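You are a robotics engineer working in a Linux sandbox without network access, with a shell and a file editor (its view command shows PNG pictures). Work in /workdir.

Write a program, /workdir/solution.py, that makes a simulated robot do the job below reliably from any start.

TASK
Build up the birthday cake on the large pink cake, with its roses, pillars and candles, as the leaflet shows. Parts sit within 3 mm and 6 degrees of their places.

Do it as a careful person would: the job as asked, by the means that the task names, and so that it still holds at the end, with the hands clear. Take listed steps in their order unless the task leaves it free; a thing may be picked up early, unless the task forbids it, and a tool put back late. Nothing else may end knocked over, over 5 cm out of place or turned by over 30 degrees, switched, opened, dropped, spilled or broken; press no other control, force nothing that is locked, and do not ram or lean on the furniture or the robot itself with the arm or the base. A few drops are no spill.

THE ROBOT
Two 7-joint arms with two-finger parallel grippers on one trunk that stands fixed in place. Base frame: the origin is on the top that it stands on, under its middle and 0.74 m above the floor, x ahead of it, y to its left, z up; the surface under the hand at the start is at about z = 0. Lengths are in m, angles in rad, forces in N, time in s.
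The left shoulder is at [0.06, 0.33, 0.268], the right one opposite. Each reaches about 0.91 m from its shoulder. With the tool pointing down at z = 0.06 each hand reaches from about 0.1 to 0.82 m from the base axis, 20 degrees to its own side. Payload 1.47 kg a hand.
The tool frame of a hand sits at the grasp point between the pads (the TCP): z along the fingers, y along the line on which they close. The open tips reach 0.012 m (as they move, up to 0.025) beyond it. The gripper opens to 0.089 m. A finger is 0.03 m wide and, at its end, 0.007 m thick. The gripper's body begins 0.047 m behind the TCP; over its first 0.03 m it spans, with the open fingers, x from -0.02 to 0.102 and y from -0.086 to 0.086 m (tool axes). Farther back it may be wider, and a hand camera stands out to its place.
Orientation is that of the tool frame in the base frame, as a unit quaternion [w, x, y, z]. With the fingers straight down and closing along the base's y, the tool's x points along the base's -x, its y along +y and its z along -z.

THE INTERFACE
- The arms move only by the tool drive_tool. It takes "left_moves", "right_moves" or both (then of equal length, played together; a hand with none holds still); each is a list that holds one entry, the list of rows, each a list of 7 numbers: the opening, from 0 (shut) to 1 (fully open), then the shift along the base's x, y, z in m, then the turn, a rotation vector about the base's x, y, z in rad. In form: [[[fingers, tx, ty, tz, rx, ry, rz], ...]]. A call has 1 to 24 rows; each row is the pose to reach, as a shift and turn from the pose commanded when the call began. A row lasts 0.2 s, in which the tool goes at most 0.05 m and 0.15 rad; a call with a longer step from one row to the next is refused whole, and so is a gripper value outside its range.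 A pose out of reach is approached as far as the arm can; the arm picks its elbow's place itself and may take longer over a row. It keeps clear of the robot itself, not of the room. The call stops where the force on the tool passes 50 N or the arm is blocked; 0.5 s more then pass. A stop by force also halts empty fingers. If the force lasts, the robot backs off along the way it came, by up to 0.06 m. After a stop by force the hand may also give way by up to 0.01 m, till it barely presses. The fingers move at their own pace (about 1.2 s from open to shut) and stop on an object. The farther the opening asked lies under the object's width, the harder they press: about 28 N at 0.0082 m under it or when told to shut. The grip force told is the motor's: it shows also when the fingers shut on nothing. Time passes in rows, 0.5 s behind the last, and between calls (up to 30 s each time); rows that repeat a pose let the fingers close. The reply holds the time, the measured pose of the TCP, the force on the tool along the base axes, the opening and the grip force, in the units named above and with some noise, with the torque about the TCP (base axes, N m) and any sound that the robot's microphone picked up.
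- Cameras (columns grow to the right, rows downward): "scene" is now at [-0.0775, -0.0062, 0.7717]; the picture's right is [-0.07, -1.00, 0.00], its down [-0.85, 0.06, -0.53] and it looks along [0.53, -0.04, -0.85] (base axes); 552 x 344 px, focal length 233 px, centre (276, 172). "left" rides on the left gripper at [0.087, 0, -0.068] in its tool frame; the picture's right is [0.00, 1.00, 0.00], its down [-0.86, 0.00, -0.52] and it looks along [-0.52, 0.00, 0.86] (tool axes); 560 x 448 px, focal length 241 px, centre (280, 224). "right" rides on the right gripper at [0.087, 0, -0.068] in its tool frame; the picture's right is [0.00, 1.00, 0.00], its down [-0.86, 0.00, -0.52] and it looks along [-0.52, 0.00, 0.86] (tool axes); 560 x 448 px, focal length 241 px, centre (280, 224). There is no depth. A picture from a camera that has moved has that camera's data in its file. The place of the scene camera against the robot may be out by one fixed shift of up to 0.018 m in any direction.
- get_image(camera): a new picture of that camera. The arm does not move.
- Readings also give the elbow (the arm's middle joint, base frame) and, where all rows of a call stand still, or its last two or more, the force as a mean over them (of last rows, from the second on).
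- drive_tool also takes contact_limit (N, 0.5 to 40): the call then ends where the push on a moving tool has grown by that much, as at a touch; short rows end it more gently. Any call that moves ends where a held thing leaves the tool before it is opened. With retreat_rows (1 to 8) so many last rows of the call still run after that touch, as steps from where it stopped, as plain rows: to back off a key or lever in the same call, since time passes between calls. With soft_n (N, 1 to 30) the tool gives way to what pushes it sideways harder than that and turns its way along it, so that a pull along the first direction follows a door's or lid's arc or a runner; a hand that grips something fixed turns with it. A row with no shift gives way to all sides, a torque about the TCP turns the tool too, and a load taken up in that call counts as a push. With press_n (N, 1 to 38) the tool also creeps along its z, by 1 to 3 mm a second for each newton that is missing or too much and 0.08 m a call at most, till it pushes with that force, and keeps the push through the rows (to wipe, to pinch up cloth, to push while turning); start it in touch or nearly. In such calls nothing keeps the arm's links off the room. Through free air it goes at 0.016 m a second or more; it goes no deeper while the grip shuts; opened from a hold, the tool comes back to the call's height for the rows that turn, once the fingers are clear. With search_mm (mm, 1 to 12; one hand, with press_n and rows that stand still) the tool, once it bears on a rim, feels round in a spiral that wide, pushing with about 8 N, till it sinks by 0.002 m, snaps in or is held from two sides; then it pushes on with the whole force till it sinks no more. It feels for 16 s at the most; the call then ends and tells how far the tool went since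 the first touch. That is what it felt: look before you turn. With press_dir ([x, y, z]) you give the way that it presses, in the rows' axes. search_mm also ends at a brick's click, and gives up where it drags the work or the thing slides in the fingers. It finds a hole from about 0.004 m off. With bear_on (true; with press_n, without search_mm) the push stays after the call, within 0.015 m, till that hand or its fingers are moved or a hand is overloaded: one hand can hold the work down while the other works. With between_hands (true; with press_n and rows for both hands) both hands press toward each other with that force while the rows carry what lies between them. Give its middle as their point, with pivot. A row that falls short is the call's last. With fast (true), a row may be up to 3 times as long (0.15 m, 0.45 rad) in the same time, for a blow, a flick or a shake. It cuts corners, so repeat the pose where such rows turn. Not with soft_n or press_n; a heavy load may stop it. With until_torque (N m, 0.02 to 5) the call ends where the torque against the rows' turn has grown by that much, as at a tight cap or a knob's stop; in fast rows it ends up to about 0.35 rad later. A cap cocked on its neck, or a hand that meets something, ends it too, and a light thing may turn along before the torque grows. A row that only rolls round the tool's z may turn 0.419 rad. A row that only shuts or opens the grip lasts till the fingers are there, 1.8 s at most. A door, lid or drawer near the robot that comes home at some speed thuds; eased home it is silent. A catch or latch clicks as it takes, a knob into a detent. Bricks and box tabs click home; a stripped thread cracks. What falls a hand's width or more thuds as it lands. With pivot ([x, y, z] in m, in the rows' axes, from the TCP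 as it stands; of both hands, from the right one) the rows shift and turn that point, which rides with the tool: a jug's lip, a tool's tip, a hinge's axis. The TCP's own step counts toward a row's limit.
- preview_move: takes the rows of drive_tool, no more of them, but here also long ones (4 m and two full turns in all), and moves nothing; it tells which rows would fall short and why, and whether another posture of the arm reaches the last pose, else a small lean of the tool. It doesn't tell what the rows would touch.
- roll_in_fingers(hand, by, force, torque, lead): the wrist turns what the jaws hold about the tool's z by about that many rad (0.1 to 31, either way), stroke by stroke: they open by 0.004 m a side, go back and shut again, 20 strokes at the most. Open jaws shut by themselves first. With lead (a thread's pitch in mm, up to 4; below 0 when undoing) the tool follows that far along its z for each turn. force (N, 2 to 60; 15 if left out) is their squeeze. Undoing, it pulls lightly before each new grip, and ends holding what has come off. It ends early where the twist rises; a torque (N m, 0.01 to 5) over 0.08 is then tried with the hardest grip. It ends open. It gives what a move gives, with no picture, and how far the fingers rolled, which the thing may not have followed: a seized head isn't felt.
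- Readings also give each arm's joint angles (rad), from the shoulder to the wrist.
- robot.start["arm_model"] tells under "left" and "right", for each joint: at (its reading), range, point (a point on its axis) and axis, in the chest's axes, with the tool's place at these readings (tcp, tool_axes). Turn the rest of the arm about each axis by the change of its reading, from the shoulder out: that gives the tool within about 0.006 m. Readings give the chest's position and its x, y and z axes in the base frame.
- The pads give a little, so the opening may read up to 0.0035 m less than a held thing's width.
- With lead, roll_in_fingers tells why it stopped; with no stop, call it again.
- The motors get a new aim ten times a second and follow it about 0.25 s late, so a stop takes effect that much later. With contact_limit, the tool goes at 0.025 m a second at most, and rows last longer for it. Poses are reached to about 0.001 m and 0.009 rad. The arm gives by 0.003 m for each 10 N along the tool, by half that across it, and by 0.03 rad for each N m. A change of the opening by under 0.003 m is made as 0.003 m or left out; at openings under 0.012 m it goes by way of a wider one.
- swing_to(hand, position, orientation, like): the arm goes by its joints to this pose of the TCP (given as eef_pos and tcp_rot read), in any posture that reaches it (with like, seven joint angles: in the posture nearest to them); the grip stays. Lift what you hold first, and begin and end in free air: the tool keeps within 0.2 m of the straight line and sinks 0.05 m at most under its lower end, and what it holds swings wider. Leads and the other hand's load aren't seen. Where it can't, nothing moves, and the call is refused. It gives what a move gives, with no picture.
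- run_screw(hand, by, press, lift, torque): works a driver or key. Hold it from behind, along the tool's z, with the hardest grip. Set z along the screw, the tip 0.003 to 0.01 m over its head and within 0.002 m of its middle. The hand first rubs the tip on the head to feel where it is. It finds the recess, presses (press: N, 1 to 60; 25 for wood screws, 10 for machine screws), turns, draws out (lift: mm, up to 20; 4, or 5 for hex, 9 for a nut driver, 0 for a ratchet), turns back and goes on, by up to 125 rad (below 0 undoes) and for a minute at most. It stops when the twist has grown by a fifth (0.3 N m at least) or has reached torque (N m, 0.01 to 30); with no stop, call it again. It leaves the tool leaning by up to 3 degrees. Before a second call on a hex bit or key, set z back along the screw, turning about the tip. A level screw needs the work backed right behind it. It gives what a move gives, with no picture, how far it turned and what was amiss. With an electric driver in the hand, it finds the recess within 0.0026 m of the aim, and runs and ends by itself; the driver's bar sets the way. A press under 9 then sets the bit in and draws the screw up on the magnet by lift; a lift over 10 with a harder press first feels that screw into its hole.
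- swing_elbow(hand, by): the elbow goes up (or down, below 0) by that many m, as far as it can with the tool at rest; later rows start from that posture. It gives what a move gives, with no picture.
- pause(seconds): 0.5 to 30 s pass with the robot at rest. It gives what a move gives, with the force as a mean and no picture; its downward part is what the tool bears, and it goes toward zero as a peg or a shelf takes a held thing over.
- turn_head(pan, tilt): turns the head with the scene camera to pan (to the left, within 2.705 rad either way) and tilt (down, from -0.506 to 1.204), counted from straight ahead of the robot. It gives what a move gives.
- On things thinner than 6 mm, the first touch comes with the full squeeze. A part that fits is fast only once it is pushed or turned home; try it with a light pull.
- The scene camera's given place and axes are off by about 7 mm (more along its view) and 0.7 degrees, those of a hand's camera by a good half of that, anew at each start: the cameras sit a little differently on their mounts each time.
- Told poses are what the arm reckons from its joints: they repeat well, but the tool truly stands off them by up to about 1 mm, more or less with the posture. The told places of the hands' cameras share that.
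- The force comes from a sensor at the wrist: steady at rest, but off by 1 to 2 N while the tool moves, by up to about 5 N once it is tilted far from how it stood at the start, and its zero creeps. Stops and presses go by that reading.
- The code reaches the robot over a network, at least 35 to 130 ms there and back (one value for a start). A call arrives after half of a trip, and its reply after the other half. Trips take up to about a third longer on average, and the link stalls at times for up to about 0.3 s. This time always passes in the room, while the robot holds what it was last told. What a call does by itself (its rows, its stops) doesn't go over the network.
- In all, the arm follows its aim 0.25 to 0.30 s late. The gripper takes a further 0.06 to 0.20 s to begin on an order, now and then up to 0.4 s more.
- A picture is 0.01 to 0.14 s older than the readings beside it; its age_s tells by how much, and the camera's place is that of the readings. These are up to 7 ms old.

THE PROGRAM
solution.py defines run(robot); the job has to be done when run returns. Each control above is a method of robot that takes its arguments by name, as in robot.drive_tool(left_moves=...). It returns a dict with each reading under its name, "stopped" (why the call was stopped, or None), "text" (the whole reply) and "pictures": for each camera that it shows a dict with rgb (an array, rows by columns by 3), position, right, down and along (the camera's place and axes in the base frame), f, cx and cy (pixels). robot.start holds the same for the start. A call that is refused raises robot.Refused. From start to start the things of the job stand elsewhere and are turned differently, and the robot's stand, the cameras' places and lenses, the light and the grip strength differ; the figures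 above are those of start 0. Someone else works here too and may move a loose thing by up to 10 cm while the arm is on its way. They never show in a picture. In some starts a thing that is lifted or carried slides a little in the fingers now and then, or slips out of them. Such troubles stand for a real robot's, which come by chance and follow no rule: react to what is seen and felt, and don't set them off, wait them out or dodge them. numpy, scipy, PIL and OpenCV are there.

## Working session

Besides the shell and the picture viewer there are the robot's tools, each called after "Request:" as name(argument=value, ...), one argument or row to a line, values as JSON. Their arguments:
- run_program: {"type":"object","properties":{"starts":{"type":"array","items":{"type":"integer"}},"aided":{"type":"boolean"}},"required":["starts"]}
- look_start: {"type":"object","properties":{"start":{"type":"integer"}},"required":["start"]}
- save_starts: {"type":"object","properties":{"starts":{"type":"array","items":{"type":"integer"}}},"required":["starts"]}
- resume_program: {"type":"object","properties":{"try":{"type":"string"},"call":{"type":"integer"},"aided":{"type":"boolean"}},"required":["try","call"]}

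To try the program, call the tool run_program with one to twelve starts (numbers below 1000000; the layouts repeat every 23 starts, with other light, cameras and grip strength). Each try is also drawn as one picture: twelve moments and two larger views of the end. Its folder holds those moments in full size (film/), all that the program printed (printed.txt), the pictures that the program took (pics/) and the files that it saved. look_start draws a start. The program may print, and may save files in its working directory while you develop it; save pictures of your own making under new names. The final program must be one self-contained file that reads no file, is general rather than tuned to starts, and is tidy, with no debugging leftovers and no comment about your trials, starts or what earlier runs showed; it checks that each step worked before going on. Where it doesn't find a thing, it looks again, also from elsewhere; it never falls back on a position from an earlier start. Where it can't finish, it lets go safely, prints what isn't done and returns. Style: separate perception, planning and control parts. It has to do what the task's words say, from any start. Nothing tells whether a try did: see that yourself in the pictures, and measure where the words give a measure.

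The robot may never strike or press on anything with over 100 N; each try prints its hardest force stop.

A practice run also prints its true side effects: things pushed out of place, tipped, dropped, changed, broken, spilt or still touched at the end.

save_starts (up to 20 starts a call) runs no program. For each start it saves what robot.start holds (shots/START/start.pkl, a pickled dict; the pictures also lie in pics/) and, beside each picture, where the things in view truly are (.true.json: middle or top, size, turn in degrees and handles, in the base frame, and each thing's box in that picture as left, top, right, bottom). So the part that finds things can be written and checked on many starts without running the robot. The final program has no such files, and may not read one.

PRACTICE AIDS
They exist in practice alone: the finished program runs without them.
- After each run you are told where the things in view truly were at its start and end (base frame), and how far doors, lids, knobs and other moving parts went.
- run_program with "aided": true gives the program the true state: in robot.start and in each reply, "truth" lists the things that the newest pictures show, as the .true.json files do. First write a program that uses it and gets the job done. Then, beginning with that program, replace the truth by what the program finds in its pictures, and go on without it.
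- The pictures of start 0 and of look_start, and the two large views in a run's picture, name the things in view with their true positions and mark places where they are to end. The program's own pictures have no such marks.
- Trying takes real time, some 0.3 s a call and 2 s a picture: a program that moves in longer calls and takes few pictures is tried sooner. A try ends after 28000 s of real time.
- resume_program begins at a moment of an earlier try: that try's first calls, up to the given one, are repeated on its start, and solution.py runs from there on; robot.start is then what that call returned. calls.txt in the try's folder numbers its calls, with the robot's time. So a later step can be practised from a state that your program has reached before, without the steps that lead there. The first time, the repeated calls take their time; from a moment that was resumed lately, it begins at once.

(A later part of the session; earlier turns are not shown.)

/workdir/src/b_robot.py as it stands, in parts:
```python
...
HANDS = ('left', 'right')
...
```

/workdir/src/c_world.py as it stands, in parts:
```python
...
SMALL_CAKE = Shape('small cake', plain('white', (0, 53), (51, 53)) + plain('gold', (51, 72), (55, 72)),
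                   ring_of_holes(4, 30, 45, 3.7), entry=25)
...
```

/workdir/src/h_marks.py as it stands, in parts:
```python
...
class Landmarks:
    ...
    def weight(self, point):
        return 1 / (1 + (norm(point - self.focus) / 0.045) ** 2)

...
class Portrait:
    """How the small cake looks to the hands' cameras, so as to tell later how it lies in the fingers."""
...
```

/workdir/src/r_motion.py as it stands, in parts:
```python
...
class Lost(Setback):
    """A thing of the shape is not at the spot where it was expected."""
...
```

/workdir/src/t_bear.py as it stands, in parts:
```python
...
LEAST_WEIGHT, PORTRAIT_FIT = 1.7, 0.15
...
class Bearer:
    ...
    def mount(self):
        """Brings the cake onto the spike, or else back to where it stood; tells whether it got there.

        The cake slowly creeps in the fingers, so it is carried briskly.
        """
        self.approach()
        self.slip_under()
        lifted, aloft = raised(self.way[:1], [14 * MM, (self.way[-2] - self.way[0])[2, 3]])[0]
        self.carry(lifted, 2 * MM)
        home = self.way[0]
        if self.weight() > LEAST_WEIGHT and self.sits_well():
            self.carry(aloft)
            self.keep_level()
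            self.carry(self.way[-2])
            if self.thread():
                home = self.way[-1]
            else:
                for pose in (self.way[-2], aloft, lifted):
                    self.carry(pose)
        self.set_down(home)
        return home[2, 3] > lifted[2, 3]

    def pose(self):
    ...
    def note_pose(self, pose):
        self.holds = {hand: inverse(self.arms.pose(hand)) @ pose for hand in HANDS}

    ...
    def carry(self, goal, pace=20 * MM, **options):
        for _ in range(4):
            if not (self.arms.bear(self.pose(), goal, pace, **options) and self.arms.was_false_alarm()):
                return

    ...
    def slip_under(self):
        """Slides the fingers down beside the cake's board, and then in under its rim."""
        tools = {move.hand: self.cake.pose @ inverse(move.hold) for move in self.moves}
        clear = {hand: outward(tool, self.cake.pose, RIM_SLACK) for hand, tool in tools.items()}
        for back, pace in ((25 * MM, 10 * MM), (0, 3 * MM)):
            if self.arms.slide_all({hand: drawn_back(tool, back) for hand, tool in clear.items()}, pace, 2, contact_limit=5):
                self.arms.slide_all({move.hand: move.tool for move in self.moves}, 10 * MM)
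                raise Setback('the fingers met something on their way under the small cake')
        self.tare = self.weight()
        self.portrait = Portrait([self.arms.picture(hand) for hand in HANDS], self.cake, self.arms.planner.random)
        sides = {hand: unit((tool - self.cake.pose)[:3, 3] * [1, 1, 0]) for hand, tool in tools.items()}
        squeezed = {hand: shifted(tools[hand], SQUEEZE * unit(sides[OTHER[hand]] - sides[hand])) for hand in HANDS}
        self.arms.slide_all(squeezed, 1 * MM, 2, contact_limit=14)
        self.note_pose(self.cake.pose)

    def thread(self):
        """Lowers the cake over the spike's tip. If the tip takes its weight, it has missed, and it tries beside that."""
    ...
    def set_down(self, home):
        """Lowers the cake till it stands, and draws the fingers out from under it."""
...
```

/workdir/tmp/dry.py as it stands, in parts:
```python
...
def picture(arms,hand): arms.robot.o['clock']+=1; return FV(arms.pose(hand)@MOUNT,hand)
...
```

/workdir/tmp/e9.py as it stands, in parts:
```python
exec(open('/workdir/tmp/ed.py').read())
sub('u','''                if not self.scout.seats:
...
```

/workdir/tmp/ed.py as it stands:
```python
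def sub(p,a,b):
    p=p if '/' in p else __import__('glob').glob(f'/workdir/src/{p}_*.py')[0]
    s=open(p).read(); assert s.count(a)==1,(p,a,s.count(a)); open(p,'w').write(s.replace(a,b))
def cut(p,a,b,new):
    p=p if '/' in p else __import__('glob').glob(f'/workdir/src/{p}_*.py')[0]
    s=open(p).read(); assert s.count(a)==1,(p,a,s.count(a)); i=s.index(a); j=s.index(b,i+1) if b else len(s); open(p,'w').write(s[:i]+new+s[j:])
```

```bash
cd /workdir && cat src/r_motion.py src/o_cradle.py && cat tmp/dev.py tmp/r1.py tmp/devlog.py
```

```text
# ======================================================================================
# Control: moving the arms
# ======================================================================================

MOST_ROWS = 24


class Setback(Exception):
    """A step did not work out; the job may try it another way."""


class NoWay(Setback):
    """An arm cannot get where it is wanted."""


class Lost(Setback):
    """A thing of the shape is not at the spot where it was expected."""

    def __init__(self, shape, spot):
        super().__init__(f'a {shape.name} is missing')
        self.shape, self.spot = shape, spot


class Arms:
    """Moves the two arms and keeps their latest readings."""

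    def __init__(self, robot, planner):
        self.robot, self.planner, self.reading = robot, planner, robot.start
        self.rested = False
        self.asked = {hand: WIDEST for hand in HANDS}
        self.load = {hand: np.zeros((0, 4)) for hand in HANDS}
        self.mounts = {hand: MOUNT for hand in HANDS}
        self.casts = {hand: np.zeros(3, np.float32) for hand in HANDS}

    def pose(self, hand):
        turn = Rotation.from_quat(np.roll(self.reading[hand + '_tcp_rot'], -1))
        return frame(turn.as_matrix(), self.reading[hand + '_eef_pos'])

    def joints(self, hand):
        return np.array(self.reading[hand + '_joint angles'])

    def opening(self, hand):
        return float(self.reading[hand + '_opening'])

    def force(self, hand):
        return np.array(self.reading.get(hand + '_mean force', self.reading[hand + '_force']))

    def body(self, hand):
        """The hand and what it holds, as balls in the tool frame."""
        return np.vstack([hand_balls(self.opening(hand)), self.load[hand]])

    def occupied(self, hand):
        return self.planner.occupied(hand, self.joints(hand), self.body(hand))

    def picture(self, hand):
        """A picture from a hand, or from the head for None, once the arms have come to rest."""
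        if not self.rested:
            self.rest()
        camera = hand or 'scene'
        view = View(self.robot.get_image(camera=camera)['pictures'][camera], hand)
        if hand:
            view.tool = frame(view.pose[:3, :3] @ MOUNT[:3, :3].T, self.pose(hand)[:3, 3])
            view.pose = view.tool @ self.mounts[hand]
            view.tints -= self.casts[hand]
        for side in HANDS:
            view.robot += self.planner.arms[side].solids(self.joints(side), self.pose(side), self.opening(side))
        return view

    def rest(self):
        self.reading, self.rested = self.robot.pause(seconds=0.5), True

    def drive(self, paths, **options):
        """Takes each hand through its poses, one to a row; tells whether it was stopped on the way."""
        moves = {}
        for hand, poses in paths.items():
            now = self.pose(hand)
            turns = rotation_vector(poses[:, :3, :3] @ now[:3, :3].T)
            grip = np.full(len(poses), self.asked[hand] / WIDEST)
            moves[hand + '_moves'] = [np.c_[grip, poses[:, :3, 3] - now[:3, 3], turns].tolist()]
        try:
            self.reading, self.rested = self.robot.drive_tool(**moves, **options), False
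        except self.robot.Refused as refusal:
            raise NoWay(f'a move was refused: {refusal}') from refusal
        return bool(self.reading['stopped'])

    def was_false_alarm(self):
        """Whether the last move was stopped only because fingers that pinch nothing lost touch with something."""
        return 'left the tool' in (self.reading['stopped'] or '') and not any(len(load) for load in self.load.values())

    def slide(self, hand, goal, pace=25 * MM, rests=0, **options):
        return self.slide_all({hand: goal}, pace, rests, **options)

    def slide_all(self, goals, pace, rests=0, **options):
        """Moves each tool along a straight line and keeps it there for some rows; tells whether it was stopped."""
        for _ in range(3):
            rows = min(max(steps_between(self.pose(hand), goal, pace, 0.1) for hand, goal in goals.items()), MOST_ROWS - rests)
            shares = np.minimum(np.arange(1, rows + rests + 1) / rows, 1)
            stopped = self.drive({hand: blend(self.pose(hand), goal, shares) for hand, goal in goals.items()}, **options)
            if not self.was_false_alarm():
                break
        return stopped

    def bear(self, start, goal, pace, **options):
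        """Moves both hands as one, so that what they bear goes gently from one pose to another; tells of a stop."""
        calls = steps_between(start, goal, pace * (MOST_ROWS - 1), 0.5)
        for begin, end in itertools.pairwise(blend(start, goal, np.linspace(0, 1, calls + 1))):
            rows = np.clip(steps_between(begin, end, pace, 0.025), 3, MOST_ROWS - 1)
            speeds = np.r_[np.minimum(np.minimum(np.arange(rows), np.arange(rows)[::-1]) + 1, 3), 0]
            motions = blend(begin, end, np.cumsum(speeds) / speeds.sum()) @ inverse(begin)
            if self.drive({hand: motions @ self.pose(hand) for hand in HANDS}, **options):
                return True
        return False

    def grip(self, hand, opening):
        """Drives the fingers to an opening and returns the one that they reach."""
        self.asked[hand] = opening
        self.drive({hand: self.pose(hand)[None]})
        return self.opening(hand)

    def press(self, hand, height, most):
        """Pushes the tool down to a height, making up for the arm's give, with about `most` newtons at most.

        It ends unloaded, and returns by how much it stayed above that height.
        """
        idle, give = self.force(hand)[2], 0.0
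        for _ in range(4):
            spare = most - (self.force(hand)[2] - idle)
            goal = shifted(self.pose(hand), UP * (height - self.pose(hand)[2, 3]))
            stopped = self.slide(hand, goal, 1.5 * MM, 2, contact_limit=float(np.clip(spare, 3, 30)))
            short = self.pose(hand)[2, 3] - height
            give = 0.0 if stopped else give + short
            if stopped or short < 0.4 * MM or self.force(hand)[2] - idle > most - 2:
                break
        if give > 0.5 * MM:
            self.slide(hand, shifted(self.pose(hand), UP * min(give, 5 * MM)))
        return short

    def swing(self, hand, joints, pose=None, splits=3):
        """Goes straight through the joints' space, in halves where the tool would stray too far."""
        now = self.joints(hand)
        if pose is None:
            pose = self.planner.arms[hand].forward(joints[None])[0][0]
        if not splits or self.planner.is_direct(hand, now, joints):
            turn = np.roll(Rotation.from_matrix(pose[:3, :3]).as_quat(), 1)
            self.rested = False
            try:
                self.reading = self.robot.swing_to(hand=hand, position=pose[:3, 3].tolist(),
                                                   orientation=turn.tolist(), like=joints.tolist())
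            except self.robot.Refused as refusal:
                if not splits:
                    raise NoWay(f'the {hand} arm cannot swing there: {refusal}') from refusal
            else:
                if not self.reading['stopped']:
                    return
                if not (splits and self.was_false_alarm()):
                    raise Setback(f'the {hand} arm was stopped: {self.reading["stopped"]}')
                now = self.joints(hand)
        self.swing(hand, (now + joints) / 2, None, splits - 1)
        self.swing(hand, joints, pose, splits - 1)

    def go(self, hand, pose, track, may_shift_other=True):
        """Takes the hand to a pose in free air, moving the other arm aside if it is in the way.

        `track` is the posture for that pose, or several that the hand is about to take, ending with that one.
        A wrist that is bent back gets a wide berth: short of room, the robot would swing its elbow out instead.
        """
        body, other, track = self.body(hand), OTHER[hand], np.atleast_2d(track)
        berth = np.array([0, 0, 0, 0.08 * (track[-1, 5] < BENT_BACK)])
        rival, now, joints, route = self.occupied(other) + berth, self.joints(hand), track[-1], None
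        if self.planner.apart(*self.planner.arms[hand].balls(track, body), rival).min() > ROUTE_GAP:
            route = self.planner.route(hand, now, joints, body, rival)
        if route is None and may_shift_other and (alone := self.planner.route(hand, now, joints, body, None)) is not None:
            way = np.vstack([track, *(np.linspace(a, b, 4) for a, b in zip([now, *alone], alone))])
            self.step_aside(other, self.planner.occupied(hand, way, body) + berth)
            route = self.planner.route(hand, now, joints, body, self.occupied(other))
        if route is None:
            raise NoWay(f'no free way for the {hand} arm')
        for via in route[:-1]:
            self.swing(hand, via)
        self.swing(hand, joints, pose)

    def step_aside(self, hand, keep_off=np.zeros((0, 4))):
        """Parks the hand, fingers down, well away from the given balls."""
        arm = self.planner.arms[hand]
        outward = np.sign(arm.shoulder[1])
        swivel, span, height, yaw = grid(np.arange(-0.4, 1.3, 0.2), [0.25, 0.35, 0.45], [0.25, 0.33, 0.42], [-1, 0, 1]).T
        places = arm.shoulder * [1, 1, 0] + direction(outward * swivel) * span[:, None] + height[:, None] * UP
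        poses = upright(places, outward * swivel + yaw)
        for berth in (0.07, 0.03, 0.0):
            found = self.planner.choose(hand, poses, np.zeros(len(poses)), self.joints(hand), self.body(hand),
                                        keep_off + [0, 0, 0, berth])
            if found:
                break
        self.go_to_any(found, may_shift_other=False)

    def park(self):
        """Takes both hands up and away from the work, as far as there is a way."""
        for hand in sorted(HANDS, key=lambda hand: -self.pose(hand)[2, 3]):
            with contextlib.suppress(NoWay):
                self.step_aside(hand, self.occupied(OTHER[hand]))

    def go_to_any(self, options, may_shift_other=True):
        """Goes to the cheapest of the options (cost, hand, pose, joints) that has a free way; returns its hand."""
        for _, hand, pose, joints in sorted(options, key=lambda option: option[0]):
            try:
                self.go(hand, pose, joints, may_shift_other)
                return hand
            except NoWay:
                continue
        raise NoWay('no free way for an arm')


# ======================================================================================
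# Planning: carrying the small cake
# ======================================================================================

SQUEEZE, RIM_SLACK, UNDER_RIM = 7 * MM, 3 * MM, 25.5 * MM
SIDES = 72
Cradle = collections.namedtuple('Cradle', 'cost way moves')
Cradle.__doc__ = """The poses through which the small cake is carried, and each hand's move for that."""


def cradle_holds():
    """Ways to touch the cake's board with two open fingers that slant under its rim: holds, openings and costs."""
    lean, opening, flip = grid(np.radians([24, 30, 36, 42]), np.array([55, 72, 86]) * MM, [0, np.pi]).T
    axes = about(1, np.pi + lean)
    beyond = (UNDER_RIM - 2 * PAD_HALF_WIDTH * np.sin(lean)) / np.cos(lean)
    rim = np.c_[np.sqrt(SMALL_CAKE.radius ** 2 - opening ** 2 / 4), 0 * lean, 0 * lean - SMALL_CAKE.length]
    origins = rim - axes[..., 0] * PAD_HALF_WIDTH - axes[..., 2] * (finger_reach(opening) - beyond)[:, None]
    tools = frame(axes @ about(2, flip), origins)
    return inverse(tools) @ upright((0, 0, 0)), opening, 40 * (lean - np.radians(30)) ** 2 + 0.3 * (opening < 0.07)


def widest_gap(openings, askew):
    """The widest angle between the four fingers round the rim, with the hands that far from being opposite."""
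    return np.pi + abs(askew) - np.arcsin(np.array(openings) / 2 / SMALL_CAKE.radius).sum()


def outward(tools, cakes, distance):
    """The tool poses, moved level and away from the cake's axis."""
    return shifted(tools, unit((tools - cakes)[..., :3, 3] * [1, 1, 0]) * distance)


def righted(cake, tools):
    """The pose of a leaning cake that is set level about its base, and tool poses that do this and keep their slant."""
    turn, base = np.cross(cake[:3, 2], -UP), (cake @ BASE)[:3, 3]
    motion = frame(rotation(turn), base) @ frame(origin=-base)
    rolls = {hand: rotation(turn - tool[:3, 1] * (turn @ tool[:3, 1])) for hand, tool in tools.items()}
    level = upright(base + UP * SMALL_CAKE.length, azimuth_of(cake[:3, 0]))
    return level, {hand: frame(rolls[hand] @ tool[:3, :3], (motion @ tool)[:3, 3]) for hand, tool in tools.items()}


def way_between(start, goal):
    """The small cake's poses from its stand, up, across and down onto the spike."""
    height = goal[2, 3] + SMALL_CAKE.entry + UNDER_RIM + 12 * MM
    shares = np.r_[np.zeros(4), np.linspace(0, 1, 7), 1]
    origins = start[:3, 3] + np.outer(shares, (goal - start)[:3, 3])
    origins[:-1, 2] = np.r_[np.linspace(start[2, 3], height, 5), np.full(6, height)]
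    turn = wrap(azimuth_of(goal[:3, 0]) - azimuth_of(start[:3, 0]))
    return upright(origins, azimuth_of(start[:3, 0]) + shares * turn)


def bearers(handling, hand, small, way, sides, ignore):
    """For each side of the cake (a turn about its axis), the moves in which the hand can bear it along the way."""
    holds, openings, costs = cradle_holds()
    number, side = grid(range(len(holds)), range(len(sides))).T
    holds = holds[number] @ sides[side]
    tools = way @ inverse(holds)[:, None]
    clear = [outward(tools[:, end], way[end], RIM_SLACK) for end in (0, -1)]
    paths = np.concatenate([backed(clear[0], [STAND_OFF, 0]), tools[:, 1:], backed(clear[1], [0, STAND_OFF])], 1)
    reached = np.unique(handling.planner.tracks(hand, paths)[0])
    moves = collections.defaultdict(list)
    for i, joints, extra in zip(*handling.rate(hand, paths[reached], openings[number[reached]], ignore)):
        i = reached[i]
        room = handling.planner.clearance(hand, joints, hand_balls(WIDEST)[-1:], None, ignore).min()
        if room > 0:
            cost = costs[number[i]] + extra + 2 * ramp(room, 20 * MM, 0) + handling.planner.random.normal(0, handling.whim)
            moves[side[i]].append(Move(cost, hand, holds[i], openings[number[i]], paths[i, 0], joints))
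    return moves


def plan_cradle(handling, small, seat, ignore=()):
    """The cheapest way for both hands to carry the small cake to its seat, with its holes over the pillars; or None."""
    planner, plans = handling.planner, []
    for goal in seat.pose @ spins(4):
        way = way_between(small.pose, goal)
        turn = abs(wrap(azimuth_of(goal[:3, 0]) - azimuth_of(small.pose[:3, 0])))
        if turn < 1.7:
            left, right = (bearers(handling, hand, small, way, spins(SIDES), [small, *ignore]) for hand in HANDS)
            for (side, lefts), (facing, rights) in itertools.product(left.items(), right.items()):
                askew = wrap(2 * np.pi * (side - facing) / SIDES + np.pi)
                for a, b in itertools.product(lefts, rights) if abs(askew) < 0.9 else ():
                    gap = widest_gap([a.opening, b.opening], askew)
                    if gap < np.radians(156):
                        cost = a.cost + b.cost + 0.5 * turn + 4 * ramp(gap, np.radians(115), np.radians(156)) ** 2
                        plans.append(Cradle(cost + askew ** 2, way, (a, b)))
    for plan in sorted(plans, key=lambda plan: plan.cost)[:400]:
        balls = [[planner.occupied(move.hand, joints, hand_balls(move.opening)) for joints in move.joints[1::3]]
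                 for move in plan.moves]
        if all(planner.apart(a[None, :, :3], a[:, 3], b) > ROUTE_GAP for a, b in zip(*balls)):
            return plan
    return None


import os, traceback
KEY={'red rose':'red sugar','yellow rose':'yellow sugar','pillar':'pillar','holder':'holder','candle':'twist','plate':'separator','small cake':'small white','large cake':'large pink'}
SHAPES={s.name:s for s in (PLATE,*ROSES.values(),CANDLE,PILLAR,HOLDER,BIG_CAKE,SMALL_CAKE,FOOT,BOARD)}
G={}
def vs(shape,pose):
    T=[x for x in (G['robot'].truth or []) if KEY[shape.name] in x['name']]
    c=pose[:3,3]+pose[:3,2]*(0.039 if shape is PLATE else shape.length)/2; tilt=np.degrees(angle_between(pose[:3,2],-UP))
    if not T: return f'at {np.round(c,4)} tilt {tilt:.0f}'
    x=min(T,key=lambda x:norm(c-x['centre'])); return f'at {np.round(c,3)} err {np.round((c-x["centre"])*1000,1)} tilt {tilt:.0f}/{x.get("tilt")}'
def desc(m): return None if m is None else f'{m.hand[0]} {"E" if abs(m.hold[1,2])>.7 else "b"}{np.degrees(np.arctan2(m.hold[0,2],m.hold[2,2])):.0f} t{np.degrees(angle_between(m.tool[:3,2],-UP)):.0f} w{m.opening*1000:.0f} c{m.cost:.1f}'
def hook(owner,name,before=None,after=None):
    f=owner[name] if isinstance(owner,dict) else getattr(owner,name)
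    def g(*a,**k):
        if before: before(*a,**k)
        r=f(*a,**k)
        if after: after(r,*a,**k)
        return r
    owner.__setitem__(name,g) if isinstance(owner,dict) else setattr(owner,name,g)
class Pk(pickle.Pickler):
    def persistent_id(s,o):
        if isinstance(o,Shape): return ('shape',o.name)
        if isinstance(o,type) and o.__name__ in globals() and globals()[o.__name__] is o: return ('class',o.__name__)
        if isinstance(o,np.ndarray) and o.dtype==np.float32 and o.ndim>1 and o.size>10000: return ('none',0)
class Upk(pickle.Unpickler):
    def persistent_load(s,p): return SHAPES[p[1]] if p[0]=='shape' else globals()[p[1]] if p[0]=='class' else None
def dump(name,o):
    with open(name,'wb') as f: Pk(f).dump(o)
def save_state(b,tag):
    n=G['robot'].n; sc=b.scout
    dump(f'state{n}.pkl',dict(items=b.world.items,scout={k:v for k,v in vars(sc).items() if k not in('arms','planner','world','random','survey')},arms={k:v for k,v in vars(b.arms).items() if k not in ('robot','planner')},held=b.held,n=n,start={k:v for k,v in G['start'].items() if k in('arm_model','chest axes','chest position')}))
    log(f'== STATE {n} {tag} t={b.arms.reading.get("clock")} rt={time.time()-G["robot"].t0:.0f}')
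def load_state(robot,path):
    d=Upk(open(path,'rb')).load(); robot.start={**robot.start,**d['start']}; b=Builder(robot); G['start']=d['start']
    b.world.items[:]=d['items']; vars(b.scout).update(d['scout']); vars(b.arms).update(d['arms']); b.held=d['held']; robot.n=d['n']; b.scout.survey=lambda:None; return b
def pic(r,arms,hand):
    r.n=G['robot'].n; r.cast=arms.casts.get(hand); r.truth=G['robot'].truth; dump(f'view{r.n}.pkl',r)
hook(Arms,'picture',after=pic)
hook(Builder,'advance',before=lambda b,seats:save_state(b,f'{seats[0].shape.name} {len(seats)}'))
hook(Builder,'recover',before=lambda b,t:log('!! TROUBLE',type(t).__name__,t))
hook(Builder,'choose',after=lambda r,b,seat:log('* plan',r[0].name,desc(r[1]),'>',desc(r[2])))
hook(Scout,'inspect',before=lambda s,t:log('* inspect',t.name,vs(t.shape,t.pose)),after=lambda r,s,t:log('*   ->',vs(t.shape,t.pose),[v.n for v in r]))
hook(Scout,'check',after=lambda r,s,t,v:log('* check',vs(t.shape,t.pose),v[-1].n))
hook(globals(),'find_parts',after=lambda r,sh,*a:log('* found',sh.name,np.round([f for f,t in r],2)))
hook(globals(),'find_mat',after=lambda r,*a:log('* mat',round(r[1],2)))
hook(globals(),'calibrate',after=lambda r,*a:log('* calib',round(r[2],2),vs(BIG_CAKE,r[0])))
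hook(Landmarks,'offset',after=lambda r,m,v,**k:log('* offset',v.hand,v.n,np.round(r[0]*1000,1),round(r[1],2),round(r[2],2),f'd={norm(v.eye-m.focus):.2f} el={np.degrees(np.arcsin(unit(v.eye-m.focus)[2])):.0f}'))
def _held(r,sh,views,pose,tool,rnd,trust):
    r=(r,float(np.divide(*Fitter(sh,views,None).support(r[None,:3,3],r[None,:3,2]))[0]))
    log('* held',vs(sh,r[0]),f'fit {r[1]:.2f} moved',np.round((r[0]-pose)[:3,3]*1000,1),f'{np.degrees(angle_between(r[0][:3,2],pose[:3,2])):.1f}'); dump(f'held{G["robot"].n}.pkl',dict(shape=sh,views=[(v.n,v.pose) for v in views],pose=r[0],prior=pose,items=G['b'].world.items))
hook(globals(),'fit_held',after=_held)
hook(globals(),'turn_to_feet',after=lambda r,v,p:log('* feet',round(r[1],2),np.degrees(azimuth_of(r[0][:3,0]))%90))
hook(Arms,'press',after=lambda r,*a:log('* pressed, short',round(r*1000,1)))
hook(Handling,'tamping',after=lambda r,*a:log('* TAMP',desc(r)))
hook(Builder,'confirm',after=lambda r,b,t,seat:log('* SEATED',t.name,vs(t.shape,seat.pose)))
hook(globals(),'height_over_seat',after=lambda r,*a:log('* height',round(r[0]*1000,1),round(r[1],2)))
def begin(robot,resume=None):
    robot=G['robot']=Spy(robot); G['start']=robot.start
    G['b']=b=load_state(robot,resume) if resume else Builder(robot)
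    return b
def _moved(r,arms,hand):
    T=G['robot'].truth or []; K=G.setdefault('known',{})
    for t in T:
        if t['name'].count('cake') and 'pillar' not in t['name'] or 'separator' in t['name'] or 'leaflet' in t['name']:
            c=np.array(t['centre'])
            if t['name'] in K and norm(c-K[t['name']])>0.0025: log('* MOVED',t['name'],K[t['name']],c,t.get('tilt'),t.get('turn'))
            if t['name'] not in K or norm(c-K[t['name']])>0.0025: K[t['name']]=c
hook(Arms,'picture',after=_moved)
hook(Builder,'serves',after=lambda r,b,put,*a:log('* serves',r,desc(put)))
hook(Landmarks,'motion',after=lambda r,m,*a:log('* motion',np.round((transform(r[0],m.top[None])[0]-m.top)*1000,1),round(np.degrees(azimuth_of(r[0][:3,0])),1),'fit',round(r[1],2)))
hook(Scout,'locate',after=lambda r,s,c,*a:log('* locate',c.name,vs(c.shape,c.pose)))
hook(Builder,'mount',after=lambda r,b,seat:log('* NOTE','SMALL' if seat.part else 'cleared'))
hook(Builder,'shove',before=lambda b,t:log('* NOTE drag'))
hook(Handling,'shoving',after=lambda r,h,t,top:log('* shoveplan',top,r and (round(r.cost,1),r.hand,r.tool[:3,3],(r.tool@r.hold-t.pose)[:2,3])))
hook(Scout,'review',after=lambda r,s,seats:log('* NOTE','R'+''.join('?' for x in seats if not x.part)))
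hook(globals(),'find_leaflet',after=lambda r,*a:log('* leaflet',r[0][:3,3],r[0][:3,0],round(r[1],2),[(t['centre'],t.get('yaw')) for t in G['robot'].truth or [] if 'leaflet' in t['name']]))
hook(Scout,'check_spike',after=lambda r,s,seat:log('* spike',np.round(seat.place[:3,3]*1000,1),vs(PLATE,shifted(seat.pose,-UP*.030))))
hook(Bearer,'weight',after=lambda r,b:log('* weight',round(r,2),b.arms.force('left'),b.arms.force('right'),*([vs(SMALL_CAKE,b.pose())] if b.holds else [])))
hook(globals(),'plan_cradle',after=lambda r,*a:log('* cradle',r and [desc(m) for m in r.moves]))
def _tr():
    t=[x for x in G['robot'].truth or [] if 'small white' in x['name']]
    return t and (t[0]['centre'],t[0].get('tilt'))
hook(Portrait,'find',after=lambda r,p,v,pose:log('* LEAN',round(np.degrees(angle_between(r[0][:3,2],-UP)),1),'fit',round(r[1],2),'base',np.round(((r[0]-pose)@BASE)[:3,3]*1000,1),vs(SMALL_CAKE,r[0])))
hook(globals(),'righted',after=lambda r,c,t:angle_between(c[:3,2],-UP)>=SLIGHT_LEAN and log('* NOTE lvl'))
def run(robot):
    b=begin(robot,globals().get('RESUME'))
    try: b.build()
    except Exception: log(traceback.format_exc()); print(traceback.format_exc()[-300:])
    save_state(b,'end'); b.finish(); print(b.undone()); log('* NOTE','DONE' if not b.undone() else 'UNDONE')
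import pickle, time
_LOG = open('log.txt', 'a', buffering=1)
def log(*a):
    with np.printoptions(precision=4, suppress=True, linewidth=200):
        print(*a, file=_LOG)
class Spy:
    """dev only: logs every call"""
    def __init__(s, robot):
        s.r = robot; s.start = robot.start; s.Refused = robot.Refused; s.n = 0; s.t0 = time.time(); s.truth = None; s.cpu = time.process_time()
    def __getattr__(s, name):
        f = getattr(s.r, name)
        def call(**kw):
            s.n += 1; cpu = time.process_time() - s.cpu
            try: o = f(**kw)
            except s.Refused as e:
                log(f'#{s.n}', name, 'REFUSED', e); s.n -= 1; raise
            s.cpu = time.process_time()
            s.truth = o.get('truth', s.truth)
            hs = [h for h in HANDS if kw.get('hand') == h or h + '_moves' in kw]
            txt = f'   #{s.n} {name} rt={time.time()-s.t0:.0f} cpu={cpu:.1f} t={o.get("clock")} ' + ' '.join(f'{k}={v}' for k, v in kw.items() if k not in ('left_moves','right_moves','position','orientation','like','hand'))
            for h in hs:
                if name == 'drive_tool': txt += f' {h} n={len(kw[h+"_moves"][0])} d={np.round(np.array(kw[h+"_moves"][0][-1][1:4])*1000,1)}'
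                if name == 'swing_to': txt += f' {h} err={np.round((np.array(o[h+"_eef_pos"])-kw["position"])*1000,1)} dq={np.abs(np.array(o[h+"_joint angles"])-kw["like"]).max():.2f}'
                txt += f' p={o[h+"_eef_pos"]} F={o.get(h+"_mean force",o[h+"_force"])} w={o[h+"_opening"]} q={np.round(o[h+"_joint angles"],2).tolist()}'
            if o.get('stopped'): txt += ' STOPPED ' + str(o['stopped'])
            odd = {k: v for k, v in o.items() if not k.startswith(('left_','right_','chest','head','truth','text','pictures','clock','stopped','arm_model')) and 'allow' not in k}
            if odd: txt += ' ' + str(odd)
            log(txt); return o
        return call
```

```bash
cd /workdir && cat src/u_job.py src/z_run.py
```

```text
# ======================================================================================
# Control: the job
# ======================================================================================

FAIR_COST, DETOUR_COST, PATIENCE = 8.0, 4.5, 12
TOUCH, PUSH, PULL = 3.0, 6.5, 14.0
PLAY = 0.7 * MM


class Builder:
    """Brings the parts into their seats, one after the other."""

    def __init__(self, robot):
        self.world = World()
        self.planner = Planner(robot.start, self.world)
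        self.handling = Handling(self.planner)
        self.arms = Arms(robot, self.planner)
        self.scout = Scout(self.arms)
        self.close_views, self.detours = {}, collections.Counter()
        self.held, self.fumbles = None, 0

    def build(self):
        """Takes the leaflet's steps in order. The roses, which stay within reach, are checked again at the end."""
        for attempts_left in (2, 1, 0):
            try:
                self.scout.survey()
                break
            except Setback:
                if not attempts_left:
                    raise
                self.arms.park()
        for seats in self.scout.seats + self.scout.seats[:1]:
            self.complete(seats)
            if len(seats) > 1:
                with contextlib.suppress(NoWay):
                    self.scout.review(seats)
                self.complete(seats)

    def finish(self):
        """Puts down whatever is still in a hand, and takes the hands away from the work."""
        for _ in range(3):
            with contextlib.suppress(Setback):
                if self.held:
                    self.lay_down([])
        with contextlib.suppress(Setback):
            self.arms.park()

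    def undone(self):
        """The names of the parts that are not in their places."""
        if not self.scout.seats:
            return ['all parts']
        return [seat.shape.name for seats in self.scout.seats for seat in seats if not seat.part]

    def complete(self, seats):
        """Works till the seats of one step are filled, and sorts out what goes wrong on the way."""
        trouble, in_vain = None, 0
        while free := [seat for seat in seats if not seat.part]:
            if in_vain > PATIENCE:
                raise trouble or Setback(f'a {free[0].shape.name} would not go into its place')
            self.handling.whim = 0.1 * max(in_vain - 1, 0)
            try:
                if trouble:
                    self.recover(trouble)
                trouble = None
                self.advance(free)
            except Setback as setback:
                trouble = setback
            in_vain = 0 if any(seat.part for seat in free) else in_vain + 1

    def recover(self, trouble):
        """Finds out again what the trouble has put in doubt."""
        self.close_views.clear()
        if self.held:
            self.fumbles += 1
            self.feel()
        if isinstance(trouble, NoWay):
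            self.arms.park()
        elif isinstance(trouble, Lost) and trouble.shape in PARTS:
            self.scout.search(trouble.shape, trouble.spot)
        elif isinstance(trouble, Lost):
            self.scout.search_cake(trouble.shape)

    def advance(self, seats):
        """Takes one step toward filling the seats: seats a part, or brings it to where it is easier to take."""
        if self.held:
            hand, thing, hold = self.held
            put = self.insertion(seats, thing, hand, hold[None], np.zeros(1)) if self.fumbles < 3 else None
        elif seats[0].shape is SMALL_CAKE:
            return self.mount(seats[0])
        else:
            thing, pick, put = self.choose(seats)
            if seat := self.seat_under(thing, seats):
                return self.confirm(thing, seat)
            if pick is None:
                return self.shove(thing)
            self.take(thing, pick)
        if put is None:
            return self.lay_down(seats)
        return self.insert(min(seats, key=lambda seat: norm((put.tool @ put.hold - seat.pose)[:3, 3])), put)

    def mount(self, seat):
        """Sets the small cake on the spike, once there is room for the hands on both sides of it."""
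        scout, small = self.scout, self.scout.small
        if scout.lacking(HOLDER):
            scout.search(HOLDER, small.top)
        scout.check_spike(seat)
        scout.locate(small, 20 * MM)
        plan = plan_cradle(self.handling, small, seat)
        if plan is None:
            return self.clear_stand(seat)
        if not Bearer(self.arms, small, plan).mount():
            raise Setback('the small cake did not get onto the spike')
        scout.locate(small, 8 * MM, 12 * MM)
        if norm(small.top - seat.pose[:3, 3]) > 4 * MM:
            raise Setback('the small cake does not sit on the plate')
        seat.part = small
        return None

    def clear_stand(self, seat):
        """Takes away a loose part that keeps the hands from the small cake."""
        small = self.scout.small
        near = sorted(self.scout.loose(HOLDER) + self.scout.loose(CANDLE), key=lambda thing: small.distance(thing.middle))
        thing = next((thing for i, thing in enumerate(near) if plan_cradle(self.handling, small, seat, near[:i + 1])), None)
        if thing is None:
            raise Setback('no way to take the small cake')
        self.close_views[thing] = self.scout.inspect(thing)
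        detour = self.handling.paired(thing, functools.partial(self.laying, thing), False)
        if detour is None:
            return self.shove(thing)
        self.take(thing, detour[0])
        return self.lay_down([])

    @staticmethod
    def seat_under(thing, seats):
        """The seat in which a part stands already, or None."""
        for seat in seats:
            miss = thing.top - seat.pose[:3, 3]
            if seat.shape is thing.shape and thing.axis[2] < -0.99 and norm(miss[:2]) < 3 * MM and miss[2] < seat.shape.entry - 4 * MM:
                return seat
        return None

    def choose(self, seats):
        """The part to take next, and its pick and insertion if it has any. Awkward parts go first, while there is most room."""
        shapes = dict.fromkeys(seat.shape for seat in seats)
        plans, parts = [], [thing for shape in shapes for thing in self.scout.loose(shape)]
        for thing in sorted(parts, key=lambda thing: -thing.axis[2]):
            if thing not in self.close_views:
                self.close_views[thing] = self.scout.inspect(thing)
            if self.seat_under(thing, seats):
                return thing, None, None
            direct = self.handling.paired(thing, functools.partial(self.insertion, seats, thing), True)
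            if direct:
                plans.append((direct[1].cost, thing, *direct))
            toll = DETOUR_COST * (1 + self.detours[thing])
            if not direct or direct[1].cost > toll + 1:
                detour = self.handling.paired(thing, functools.partial(self.laying, thing), False)
                if detour:
                    plans.append((detour[1].cost + toll, thing, detour[0], None))
            if any(plan[0] < FAIR_COST for plan in plans):
                break
        if plans:
            return min(plans, key=lambda plan: plan[0])[1:]
        if len(parts) < len(seats):
            raise Lost(next(seat.shape for seat in seats if self.scout.lacking(seat.shape)), seats[0].mouth)
        return min(parts, key=lambda thing: self.detours[thing]), None, None

    def insertion(self, seats, thing, hand, holds, costs):
        return self.handling.insertion(hand, thing, holds, costs, [seat for seat in seats if seat.shape is thing.shape])

    def layings(self, thing, hand, holds, costs, count):
        return self.handling.layings(hand, thing, holds, costs, self.handling.free_spots(hand, self.scout.board, thing), count)

    def laying(self, thing, hand, holds, costs):
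        return next(iter(self.layings(thing, hand, holds, costs, 1)), None)

    def serves(self, put, thing, seats):
        """Whether a part that this move has laid down can then be taken straight to a seat."""
        pose = put.tool @ put.hold
        floor = level_under(pose[:3, 3], [self.world.mat()])
        lying = Thing(thing.shape, frame(axes_along(pose[:3, 2] * [1, 1, 0], UP), pose[:3, 3] * [1, 1, 0] + UP * (floor + thing.shape.radius)))
        self.world.add(lying)
        plan = self.handling.paired(lying, functools.partial(self.insertion, seats, lying), True)
        self.world.items.remove(lying)
        return plan is not None and plan[1].cost < FAIR_COST

    def shove(self, thing):
        """Gets a part out of a corner: pushes it from behind if there is room for that, else drags it by its top."""
        self.detours[thing] += 1
        plans = {on_top: move for on_top in (False, True) if (move := self.handling.shoving(thing, on_top))}
        if not plans:
            raise Setback(f'no way to take a {thing.name}')
        on_top, move = min(plans.items(), key=lambda plan: plan[1].cost)
        arms, hand, shift = self.arms, move.hand, (move.tool @ move.hold - thing.pose)[:3, 3]
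        self.handling.shunned.append(move.tool)
        del self.close_views[thing]
        arms.grip(hand, move.opening)
        arms.go(hand, shifted(move.tool, UP * LIFT), move.joints)
        arms.slide(hand, shifted(move.tool, UP * (8 if on_top else 22) * MM), 12 * MM, 1)
        touched = arms.slide(hand, shifted(move.tool, -UP * 5 * MM * on_top), 1.5 * MM, 1, contact_limit=TOUCH)
        start = arms.pose(hand)
        if on_top:
            arms.slide(hand, shifted(start, shift), 4 * MM, 1, press_n=5, press_dir=[0, 0, -1], contact_limit=PULL)
        elif not touched:
            arms.slide(hand, shifted(move.tool, shift), 4 * MM, 1, contact_limit=PUSH)
        thing.place(shifted(thing.pose, (arms.pose(hand) - start)[:3, 3] * [1, 1, 0]))
        arms.slide(hand, shifted(arms.pose(hand), UP * LIFT), 10 * MM)

    def take(self, thing, pick):
        """Closes in on the part, looks once more, pinches it and lifts it."""
        arms, hand, views, before = self.arms, pick.hand, self.close_views.pop(thing), thing.pose
        arms.grip(hand, pick.opening)
        arms.go(hand, drawn_back(pick.tool, STAND_OFF), pick.joints)
        self.scout.check(thing, views + [arms.picture(hand)])
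        tool = self.handling.eased(hand, thing.pose @ inverse(before) @ pick.tool, pick)
        arms.slide(hand, drawn_back(tool, 22 * MM), rests=1)
        arms.slide(hand, tool, 4 * MM, 2, contact_limit=TOUCH + 1)
        barred = norm(arms.pose(hand)[:3, 3] - tool[:3, 3]) > 4 * MM
        if barred or arms.grip(hand, 0.0) < 2.5 * MM:
            self.handling.shunned.append(tool)
            arms.grip(hand, pick.opening)
            arms.slide(hand, drawn_back(tool, STAND_OFF))
            raise Setback(f'the fingers {"did not get to" if barred else "missed"} a {thing.name}')
        self.world.items.remove(thing)
        self.note_hold(hand, thing, pinched(inverse(arms.pose(hand)) @ thing.pose, thing.shape))
        arms.slide(hand, shifted(arms.pose(hand), UP * 15 * MM), 5 * MM, contact_limit=PULL)
        arms.slide(hand, shifted(tool, UP * LIFT), 15 * MM)
        self.feel()

    def note_hold(self, hand, thing, hold):
        self.held = (hand, thing, hold)
        self.arms.load[hand] = thing.shape.balls(hold)

    def forget_hold(self):
        self.arms.load[self.held[0]], self.held, self.fumbles = np.zeros((0, 4)), None, 0

    def feel(self):
        """Makes sure that the part is still between the fingers."""
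        hand, thing, _ = self.held
        self.arms.rest()
        if self.arms.opening(hand) < 2.5 * MM:
            self.forget_hold()
            raise Lost(thing.shape, self.arms.pose(hand)[:3, 3])

    def let_go(self, opening, rise):
        hand, thing, hold = self.held
        tool = self.arms.pose(hand)
        self.arms.grip(hand, opening)
        self.forget_hold()
        self.world.add(thing).place(tool @ hold)
        self.arms.slide(hand, shifted(self.arms.pose(hand), UP * 15 * MM), 5 * MM)
        self.arms.slide(hand, shifted(tool, UP * rise))

    def lay_down(self, seats):
        """Lays the held part on a free spot, if possible so that it is easy to take to one of the seats."""
        hand, thing, hold = self.held
        puts = self.layings(thing, hand, hold[None], np.zeros(1), 10)
        if not puts:
            raise Setback(f'no place to lay down a {thing.name}')
        meant = thing.shape is not PLATE and any(seat.shape is thing.shape for seat in seats)
        put = next((put for put in puts if meant and self.serves(put, thing, seats)), puts[0])
        self.arms.go(hand, shifted(put.tool, UP * LIFT), put.joints)
        self.feel()
        self.arms.slide(hand, shifted(put.tool, UP * 15 * MM))
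        self.arms.slide(hand, shifted(put.tool, -UP * MM), 2 * MM, 1, contact_limit=TOUCH)
        self.let_go(put.opening, LIFT)
        self.detours[thing] += 1

    def measure_hold(self, seat, put, trust, sides):
        """Looks at the held part over its seat and corrects the hold; returns the part's pose."""
        arms, (hand, thing, hold) = self.arms, self.held
        thing.place(arms.pose(hand) @ hold)
        views = self.scout.register(self.scout.watch(hand, thing, seat, put.joints, sides), seat, thing.solids)
        pose = fit_held(thing.shape, [view.past(self.world.solids()) for view in views], thing.pose,
                        arms.pose(hand), self.planner.random, trust)
        self.note_hold(hand, thing, inverse(arms.pose(hand)) @ pose)
        return pose

    def align(self, seat, put, trust, sides):
        """Hovers over the seat till it is known how the part lies in the hand; returns the move that fits that, or None."""
        arms, (hand, thing, _), entry = self.arms, self.held, seat.shape.entry
        for _ in range(4):
            hover = shifted(put.tool, UP * (entry + HOVER - (put.tool @ put.hold - seat.pose)[2, 3]))
            if norm((arms.pose(hand) - hover)[:3, 3]) > 0.03 or np.abs(arms.joints(hand) - put.joints[1]).max() > 0.45:
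                arms.go(hand, shifted(put.tool, UP * (entry + LIFT)), put.joints)
            arms.slide(hand, hover, 12 * MM, 1)
            self.feel()
            pose = self.measure_hold(seat, put, trust, sides)
            put = self.handling.insertion(hand, thing, self.held[2][None], np.zeros(1), [seat], pose)
            if put is None or (steps_between(arms.pose(hand), put.tool, 1, 0.09) == 1 and norm((pose - seat.pose)[:2, 3]) < 5 * MM):
                break
        return put

    def feel_in(self, seat, put, count, span):
        """Lowers the held part into the seat's mouth, trying beside the aim if it bears on the rim; tells whether it went in.

        Once its tapered tip is past the rim, it gets a firmer push.
        """
        arms, hand, entry = self.arms, put.hand, seat.shape.entry
        mouth = shifted(put.tool, UP * (entry - (put.tool @ put.hold - seat.pose)[2, 3]))
        for probe in probes(seat, put.tool, count, span):
            arms.slide(hand, shifted(probe @ mouth, UP * 4 * MM), 6 * MM, 2)
            arms.slide(hand, shifted(probe @ mouth, UP * 3 * MM), 1 * MM, 2)
            idle = arms.force(hand)[2]
            for limit in (TOUCH, PUSH - 1.5):
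                stopped = arms.slide(hand, shifted(probe @ mouth, -UP * min(0.6 * entry, 8 * MM)), 0.8 * MM, 2, contact_limit=limit)
                if not stopped and arms.force(hand)[2] - idle < limit / 2:
                    return True
                if (mouth - arms.pose(hand))[2, 3] < 3.5 * MM:
                    break
            arms.slide(hand, shifted(arms.pose(hand), UP * 8 * MM), 4 * MM)
        return False

    def use_play(self, hand, seat):
        """Shifts a part within the play of its hole, to make up for the small cake standing a little off its place."""
        for base in self.scout.placed():
            if base.part is seat.host:
                miss = min((transform(base.pose, base.shape.holes) - seat.mouth) * [1, 1, 0], key=norm)
                self.arms.slide(hand, shifted(self.arms.pose(hand), miss * PLAY / max(norm(miss), 2.5 * PLAY)))

    def insert(self, seat, put):
        """Brings the held part over its seat, feels it in and pushes it home."""
        (hand, thing, hold), planned = self.held, put.tool
        if thing.shape is PLATE:
            self.note_hold(hand, thing, self.scout.find_feet(hand, hold))
            put = self.insertion([seat], thing, hand, self.held[2][None], np.zeros(1))
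        for trust, sides, count, span in ((0.11, 1, 2, 2 * MM), (0.02, 2, 6, 2 * MM), (0.02, 2, 8, 3.5 * MM)):
            put = put and self.align(seat, put, trust, sides)
            if put and self.feel_in(seat, put, count, span):
                self.use_play(hand, seat)
                self.arms.press(hand, put.tool[2, 3], PUSH)
                self.let_go(put.opening, seat.shape.entry + LIFT)
                return self.confirm(thing, seat)
        self.handling.shunned.append(planned)
        self.arms.slide(hand, shifted(self.arms.pose(hand), UP * LIFT))
        return self.lay_down([seat])

    def confirm(self, thing, seat):
        """Checks that the part stands in its seat, and pushes it down while it stands proud."""
        self.close_views.pop(thing, None)
        for _ in range(3):
            height = self.scout.gauge(thing, seat)
            if height < 1.8 * MM:
                seat.part = thing
                return thing.place(seat.pose)
            thing.place(shifted(seat.pose, UP * height))
            tamp = self.seat_under(thing, [seat]) and self.handling.tamping(thing, seat)
            if not tamp:
                break
            self.arms.grip(tamp.hand, 0.0)
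            self.arms.go(tamp.hand, shifted(tamp.tool, UP * LIFT), tamp.joints)
            self.arms.slide(tamp.hand, shifted(tamp.tool, UP * (height + 3 * MM)), 12 * MM, 1)
            self.arms.press(tamp.hand, tamp.tool[2, 3], PUSH)
            self.arms.slide(tamp.hand, shifted(tamp.tool, UP * LIFT))
        raise Setback(f'a {thing.name} does not go home')


def run(robot):
    builder = Builder(robot)
    try:
        builder.build()
    except Exception as error:
        print(f'Stopped: {error}.')
    builder.finish()
    undone = builder.undone()
    print('Not in place: ' + ', '.join(undone) + '.' if undone else 'The cake is built.')
```

```bash
cd /workdir && cat > tmp/e.py <<'EOF'
exec(open('/workdir/tmp/ed.py').read())
sub('t',"""        self.portrait = Portrait([self.arms.picture(hand) for hand in HANDS], self.cake, self.arms.planner.random)
        sides""","        sides")
sub('t',"""        self.note_pose(self.cake.pose)
""","""        self.note_pose(self.cake.pose)
        self.portrait = Portrait([self.arms.picture(hand) for hand in HANDS], self.cake, self.arms.planner.random)
""")
sub('t',"""                for pose in (self.way[-2], aloft, lifted):
                    self.carry(pose)
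        self.set_down(home)
        return home[2, 3] > lifted[2, 3]
""","""                self.bring_back(aloft, lifted)
        self.set_down(home)
        return home[2, 3] > lifted[2, 3]

    def bring_back(self, aloft, lifted):
        \"\"\"Carries the cake back over its stand, as long as it is still in the hands.\"\"\"
        for pose in (self.way[-2], aloft):
            self.carry(pose)
            if self.weight() < LEAST_WEIGHT:
                raise Lost(SMALL_CAKE, pose[:3, 3])
        self.carry(lifted, contact_limit=8)
""")
EOF
python3 tmp/e.py; grep -n "LEAN\|get_image\|INDUCE\|weight" runs/032_start63/log.txt | cut -c1-200 | head -60; ls runs | tail -8; sed -n '/def search_cake/,/^    def /p' src/s_scout.py
```

```text
4:   #526 get_image rt=4 cpu=0.0 t=None camera=left {'taken': ''}
7:   #529 get_image rt=9 cpu=0.0 t=None camera=right {'taken': ''}
13:   #532 get_image rt=17 cpu=0.0 t=None camera=left {'taken': ''}
16:   #535 get_image rt=25 cpu=0.0 t=None camera=left {'taken': ''}
30:* weight -0.84 [ 0.15 -1.26  0.27] [-0.83 -0.53  0.57]
31:   #546 get_image rt=55 cpu=0.0 t=None camera=left {'taken': ''}
32:   #547 get_image rt=56 cpu=0.0 t=None camera=right {'taken': ''}
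36:* weight 3.15 [ 1.81  2.32 -1.48] [-1.86 -3.74 -0.83] at [0.215 0.125 0.079] err [1.1 1.  1.4] tilt 0/1
37:* INDUCE
43:   #556 get_image rt=82 cpu=0.0 t=None camera=left {'taken': ''}
45:   #557 get_image rt=83 cpu=0.0 t=None camera=right {'taken': ''}
46:* LEAN 13.3 fit 0.44 base [ 0.9 -0.3 -5.7] at [0.214 0.12  0.083] err [ 0.9 -1.4 -5.2] tilt 13/9
59:   #567 get_image rt=116 cpu=0.0 t=None camera=left {'taken': ''}
63:   #570 get_image rt=121 cpu=0.0 t=None camera=right {'taken': ''}
69:   #573 get_image rt=125 cpu=0.0 t=None camera=left {'taken': ''}
72:   #576 get_image rt=130 cpu=0.0 t=None camera=right {'taken': ''}
83:* weight -1.25 [ 0.22 -1.54  0.52] [-0.54 -0.26  0.73]
84:   #584 get_image rt=152 cpu=0.0 t=None camera=left {'taken': ''}
85:   #585 get_image rt=153 cpu=0.0 t=None camera=right {'taken': ''}
89:* weight 3.65 [ 1.12  0.   -1.5 ] [-1.32 -1.62 -0.9 ] at [0.215 0.123 0.079] err [-0.2 -0.5  0.3] tilt 0/1
90:   #589 get_image rt=173 cpu=0.0 t=None camera=left {'taken': ''}
92:   #590 get_image rt=174 cpu=0.0 t=None camera=right {'taken': ''}
93:* LEAN 0.7 fit 0.54 base [ 1.4  2.1 -0.7] at [0.216 0.126 0.079] err [ 1.1  1.9 -0.4] tilt 1/1
95:* INDUCE
100:   #596 get_image rt=197 cpu=0.0 t=None camera=left {'taken': ''}
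102:   #597 get_image rt=198 cpu=0.0 t=None camera=right {'taken': ''}
103:* LEAN 21.3 fit -0.06 base [ 1.8 -1.6 15.1] at [0.214 0.113 0.246] err [-55.7 -37.3 188.7] tilt 21/153
106:   #600 get_image rt=205 cpu=0.0 t=None camera=left {'taken': ''}
107:   #601 get_image rt=206 cpu=0.0 t=None camera=right {'taken': ''}
108:* LEAN 23.1 fit -0.1 base [  0.3   0.1 -12.7] at [ 0.475 -0.035  0.217] err [ 205.3 -185.1  159.9] tilt 23/153
111:* weight -0.06 [-0.3  -1.15  0.17] [-0.61 -0.4   1.14] at [ 0.465 -0.033  0.202] err [ 194.8 -182.7  144.7] tilt 0/153
122:   #612 get_image rt=250 cpu=0.0 t=None camera=left {'taken': ''}
125:   #615 get_image rt=256 cpu=0.0 t=None camera=right {'taken': ''}
131:   #618 get_image rt=261 cpu=0.0 t=None camera=left {'taken': ''}
134:   #621 get_image rt=265 cpu=0.0 t=None camera=right {'taken': ''}
139:   #624 get_image rt=269 cpu=0.0 t=None camera=left {'taken': ''}
142:   #627 get_image rt=272 cpu=0.0 t=None camera=right {'taken': ''}
147:   #630 get_image rt=278 cpu=0.0 t=None camera=left {'taken': ''}
150:   #633 get_image rt=282 cpu=0.0 t=None camera=right {'taken': ''}
155:   #636 get_image rt=287 cpu=0.0 t=None camera=left {'taken': ''}
158:   #639 get_image rt=291 cpu=0.0 t=None camera=right {'taken': ''}
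163:   #642 get_image rt=297 cpu=0.0 t=None camera=left {'taken': ''}
166:   #645 get_image rt=301 cpu=0.0 t=None camera=right {'taken': ''}
171:   #648 get_image rt=310 cpu=0.0 t=None camera=left {'taken': ''}
174:   #651 get_image rt=314 cpu=0.0 t=None camera=right {'taken': ''}
179:   #654 get_image rt=323 cpu=0.0 t=None camera=left {'taken': ''}
182:   #657 get_image rt=327 cpu=0.0 t=None camera=right {'taken': ''}
187:   #660 get_image rt=335 cpu=0.0 t=None camera=left {'taken': ''}
190:   #663 get_image rt=339 cpu=0.0 t=None camera=right {'taken': ''}
195:   #666 get_image rt=347 cpu=0.0 t=None camera=left {'taken': ''}
198:   #669 get_image rt=351 cpu=0.0 t=None camera=right {'taken': ''}
203:   #672 get_image rt=359 cpu=0.0 t=None camera=left {'taken': ''}
206:   #675 get_image rt=362 cpu=0.0 t=None camera=right {'taken': ''}
211:   #678 get_image rt=368 cpu=0.0 t=None camera=left {'taken': ''}
214:   #681 get_image rt=372 cpu=0.0 t=None camera=right {'taken': ''}
030_start10
030_start13
030_start17
030_start18
030_start19
030_start2
031_start63
032_start63
    def search_cake(self, shape):
        """Looks for a cake that is not where it was."""
        if shape is SMALL_CAKE:
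            return self.locate(self.small, 40 * MM)
        views = itertools.islice(self.sweep(self.cake.top, np.full(2, 0.2), (0.36, 0.45)), 4)
        top = find_pink_disc([view.past() for view in views], self.mat)
        if top is not None:
            self.move(self.cake, frame(origin=(top - self.cake.top) * [1, 1, 0]))
        return self.locate(self.cake, 20 * MM)

    def check_spike(self, seat):
```

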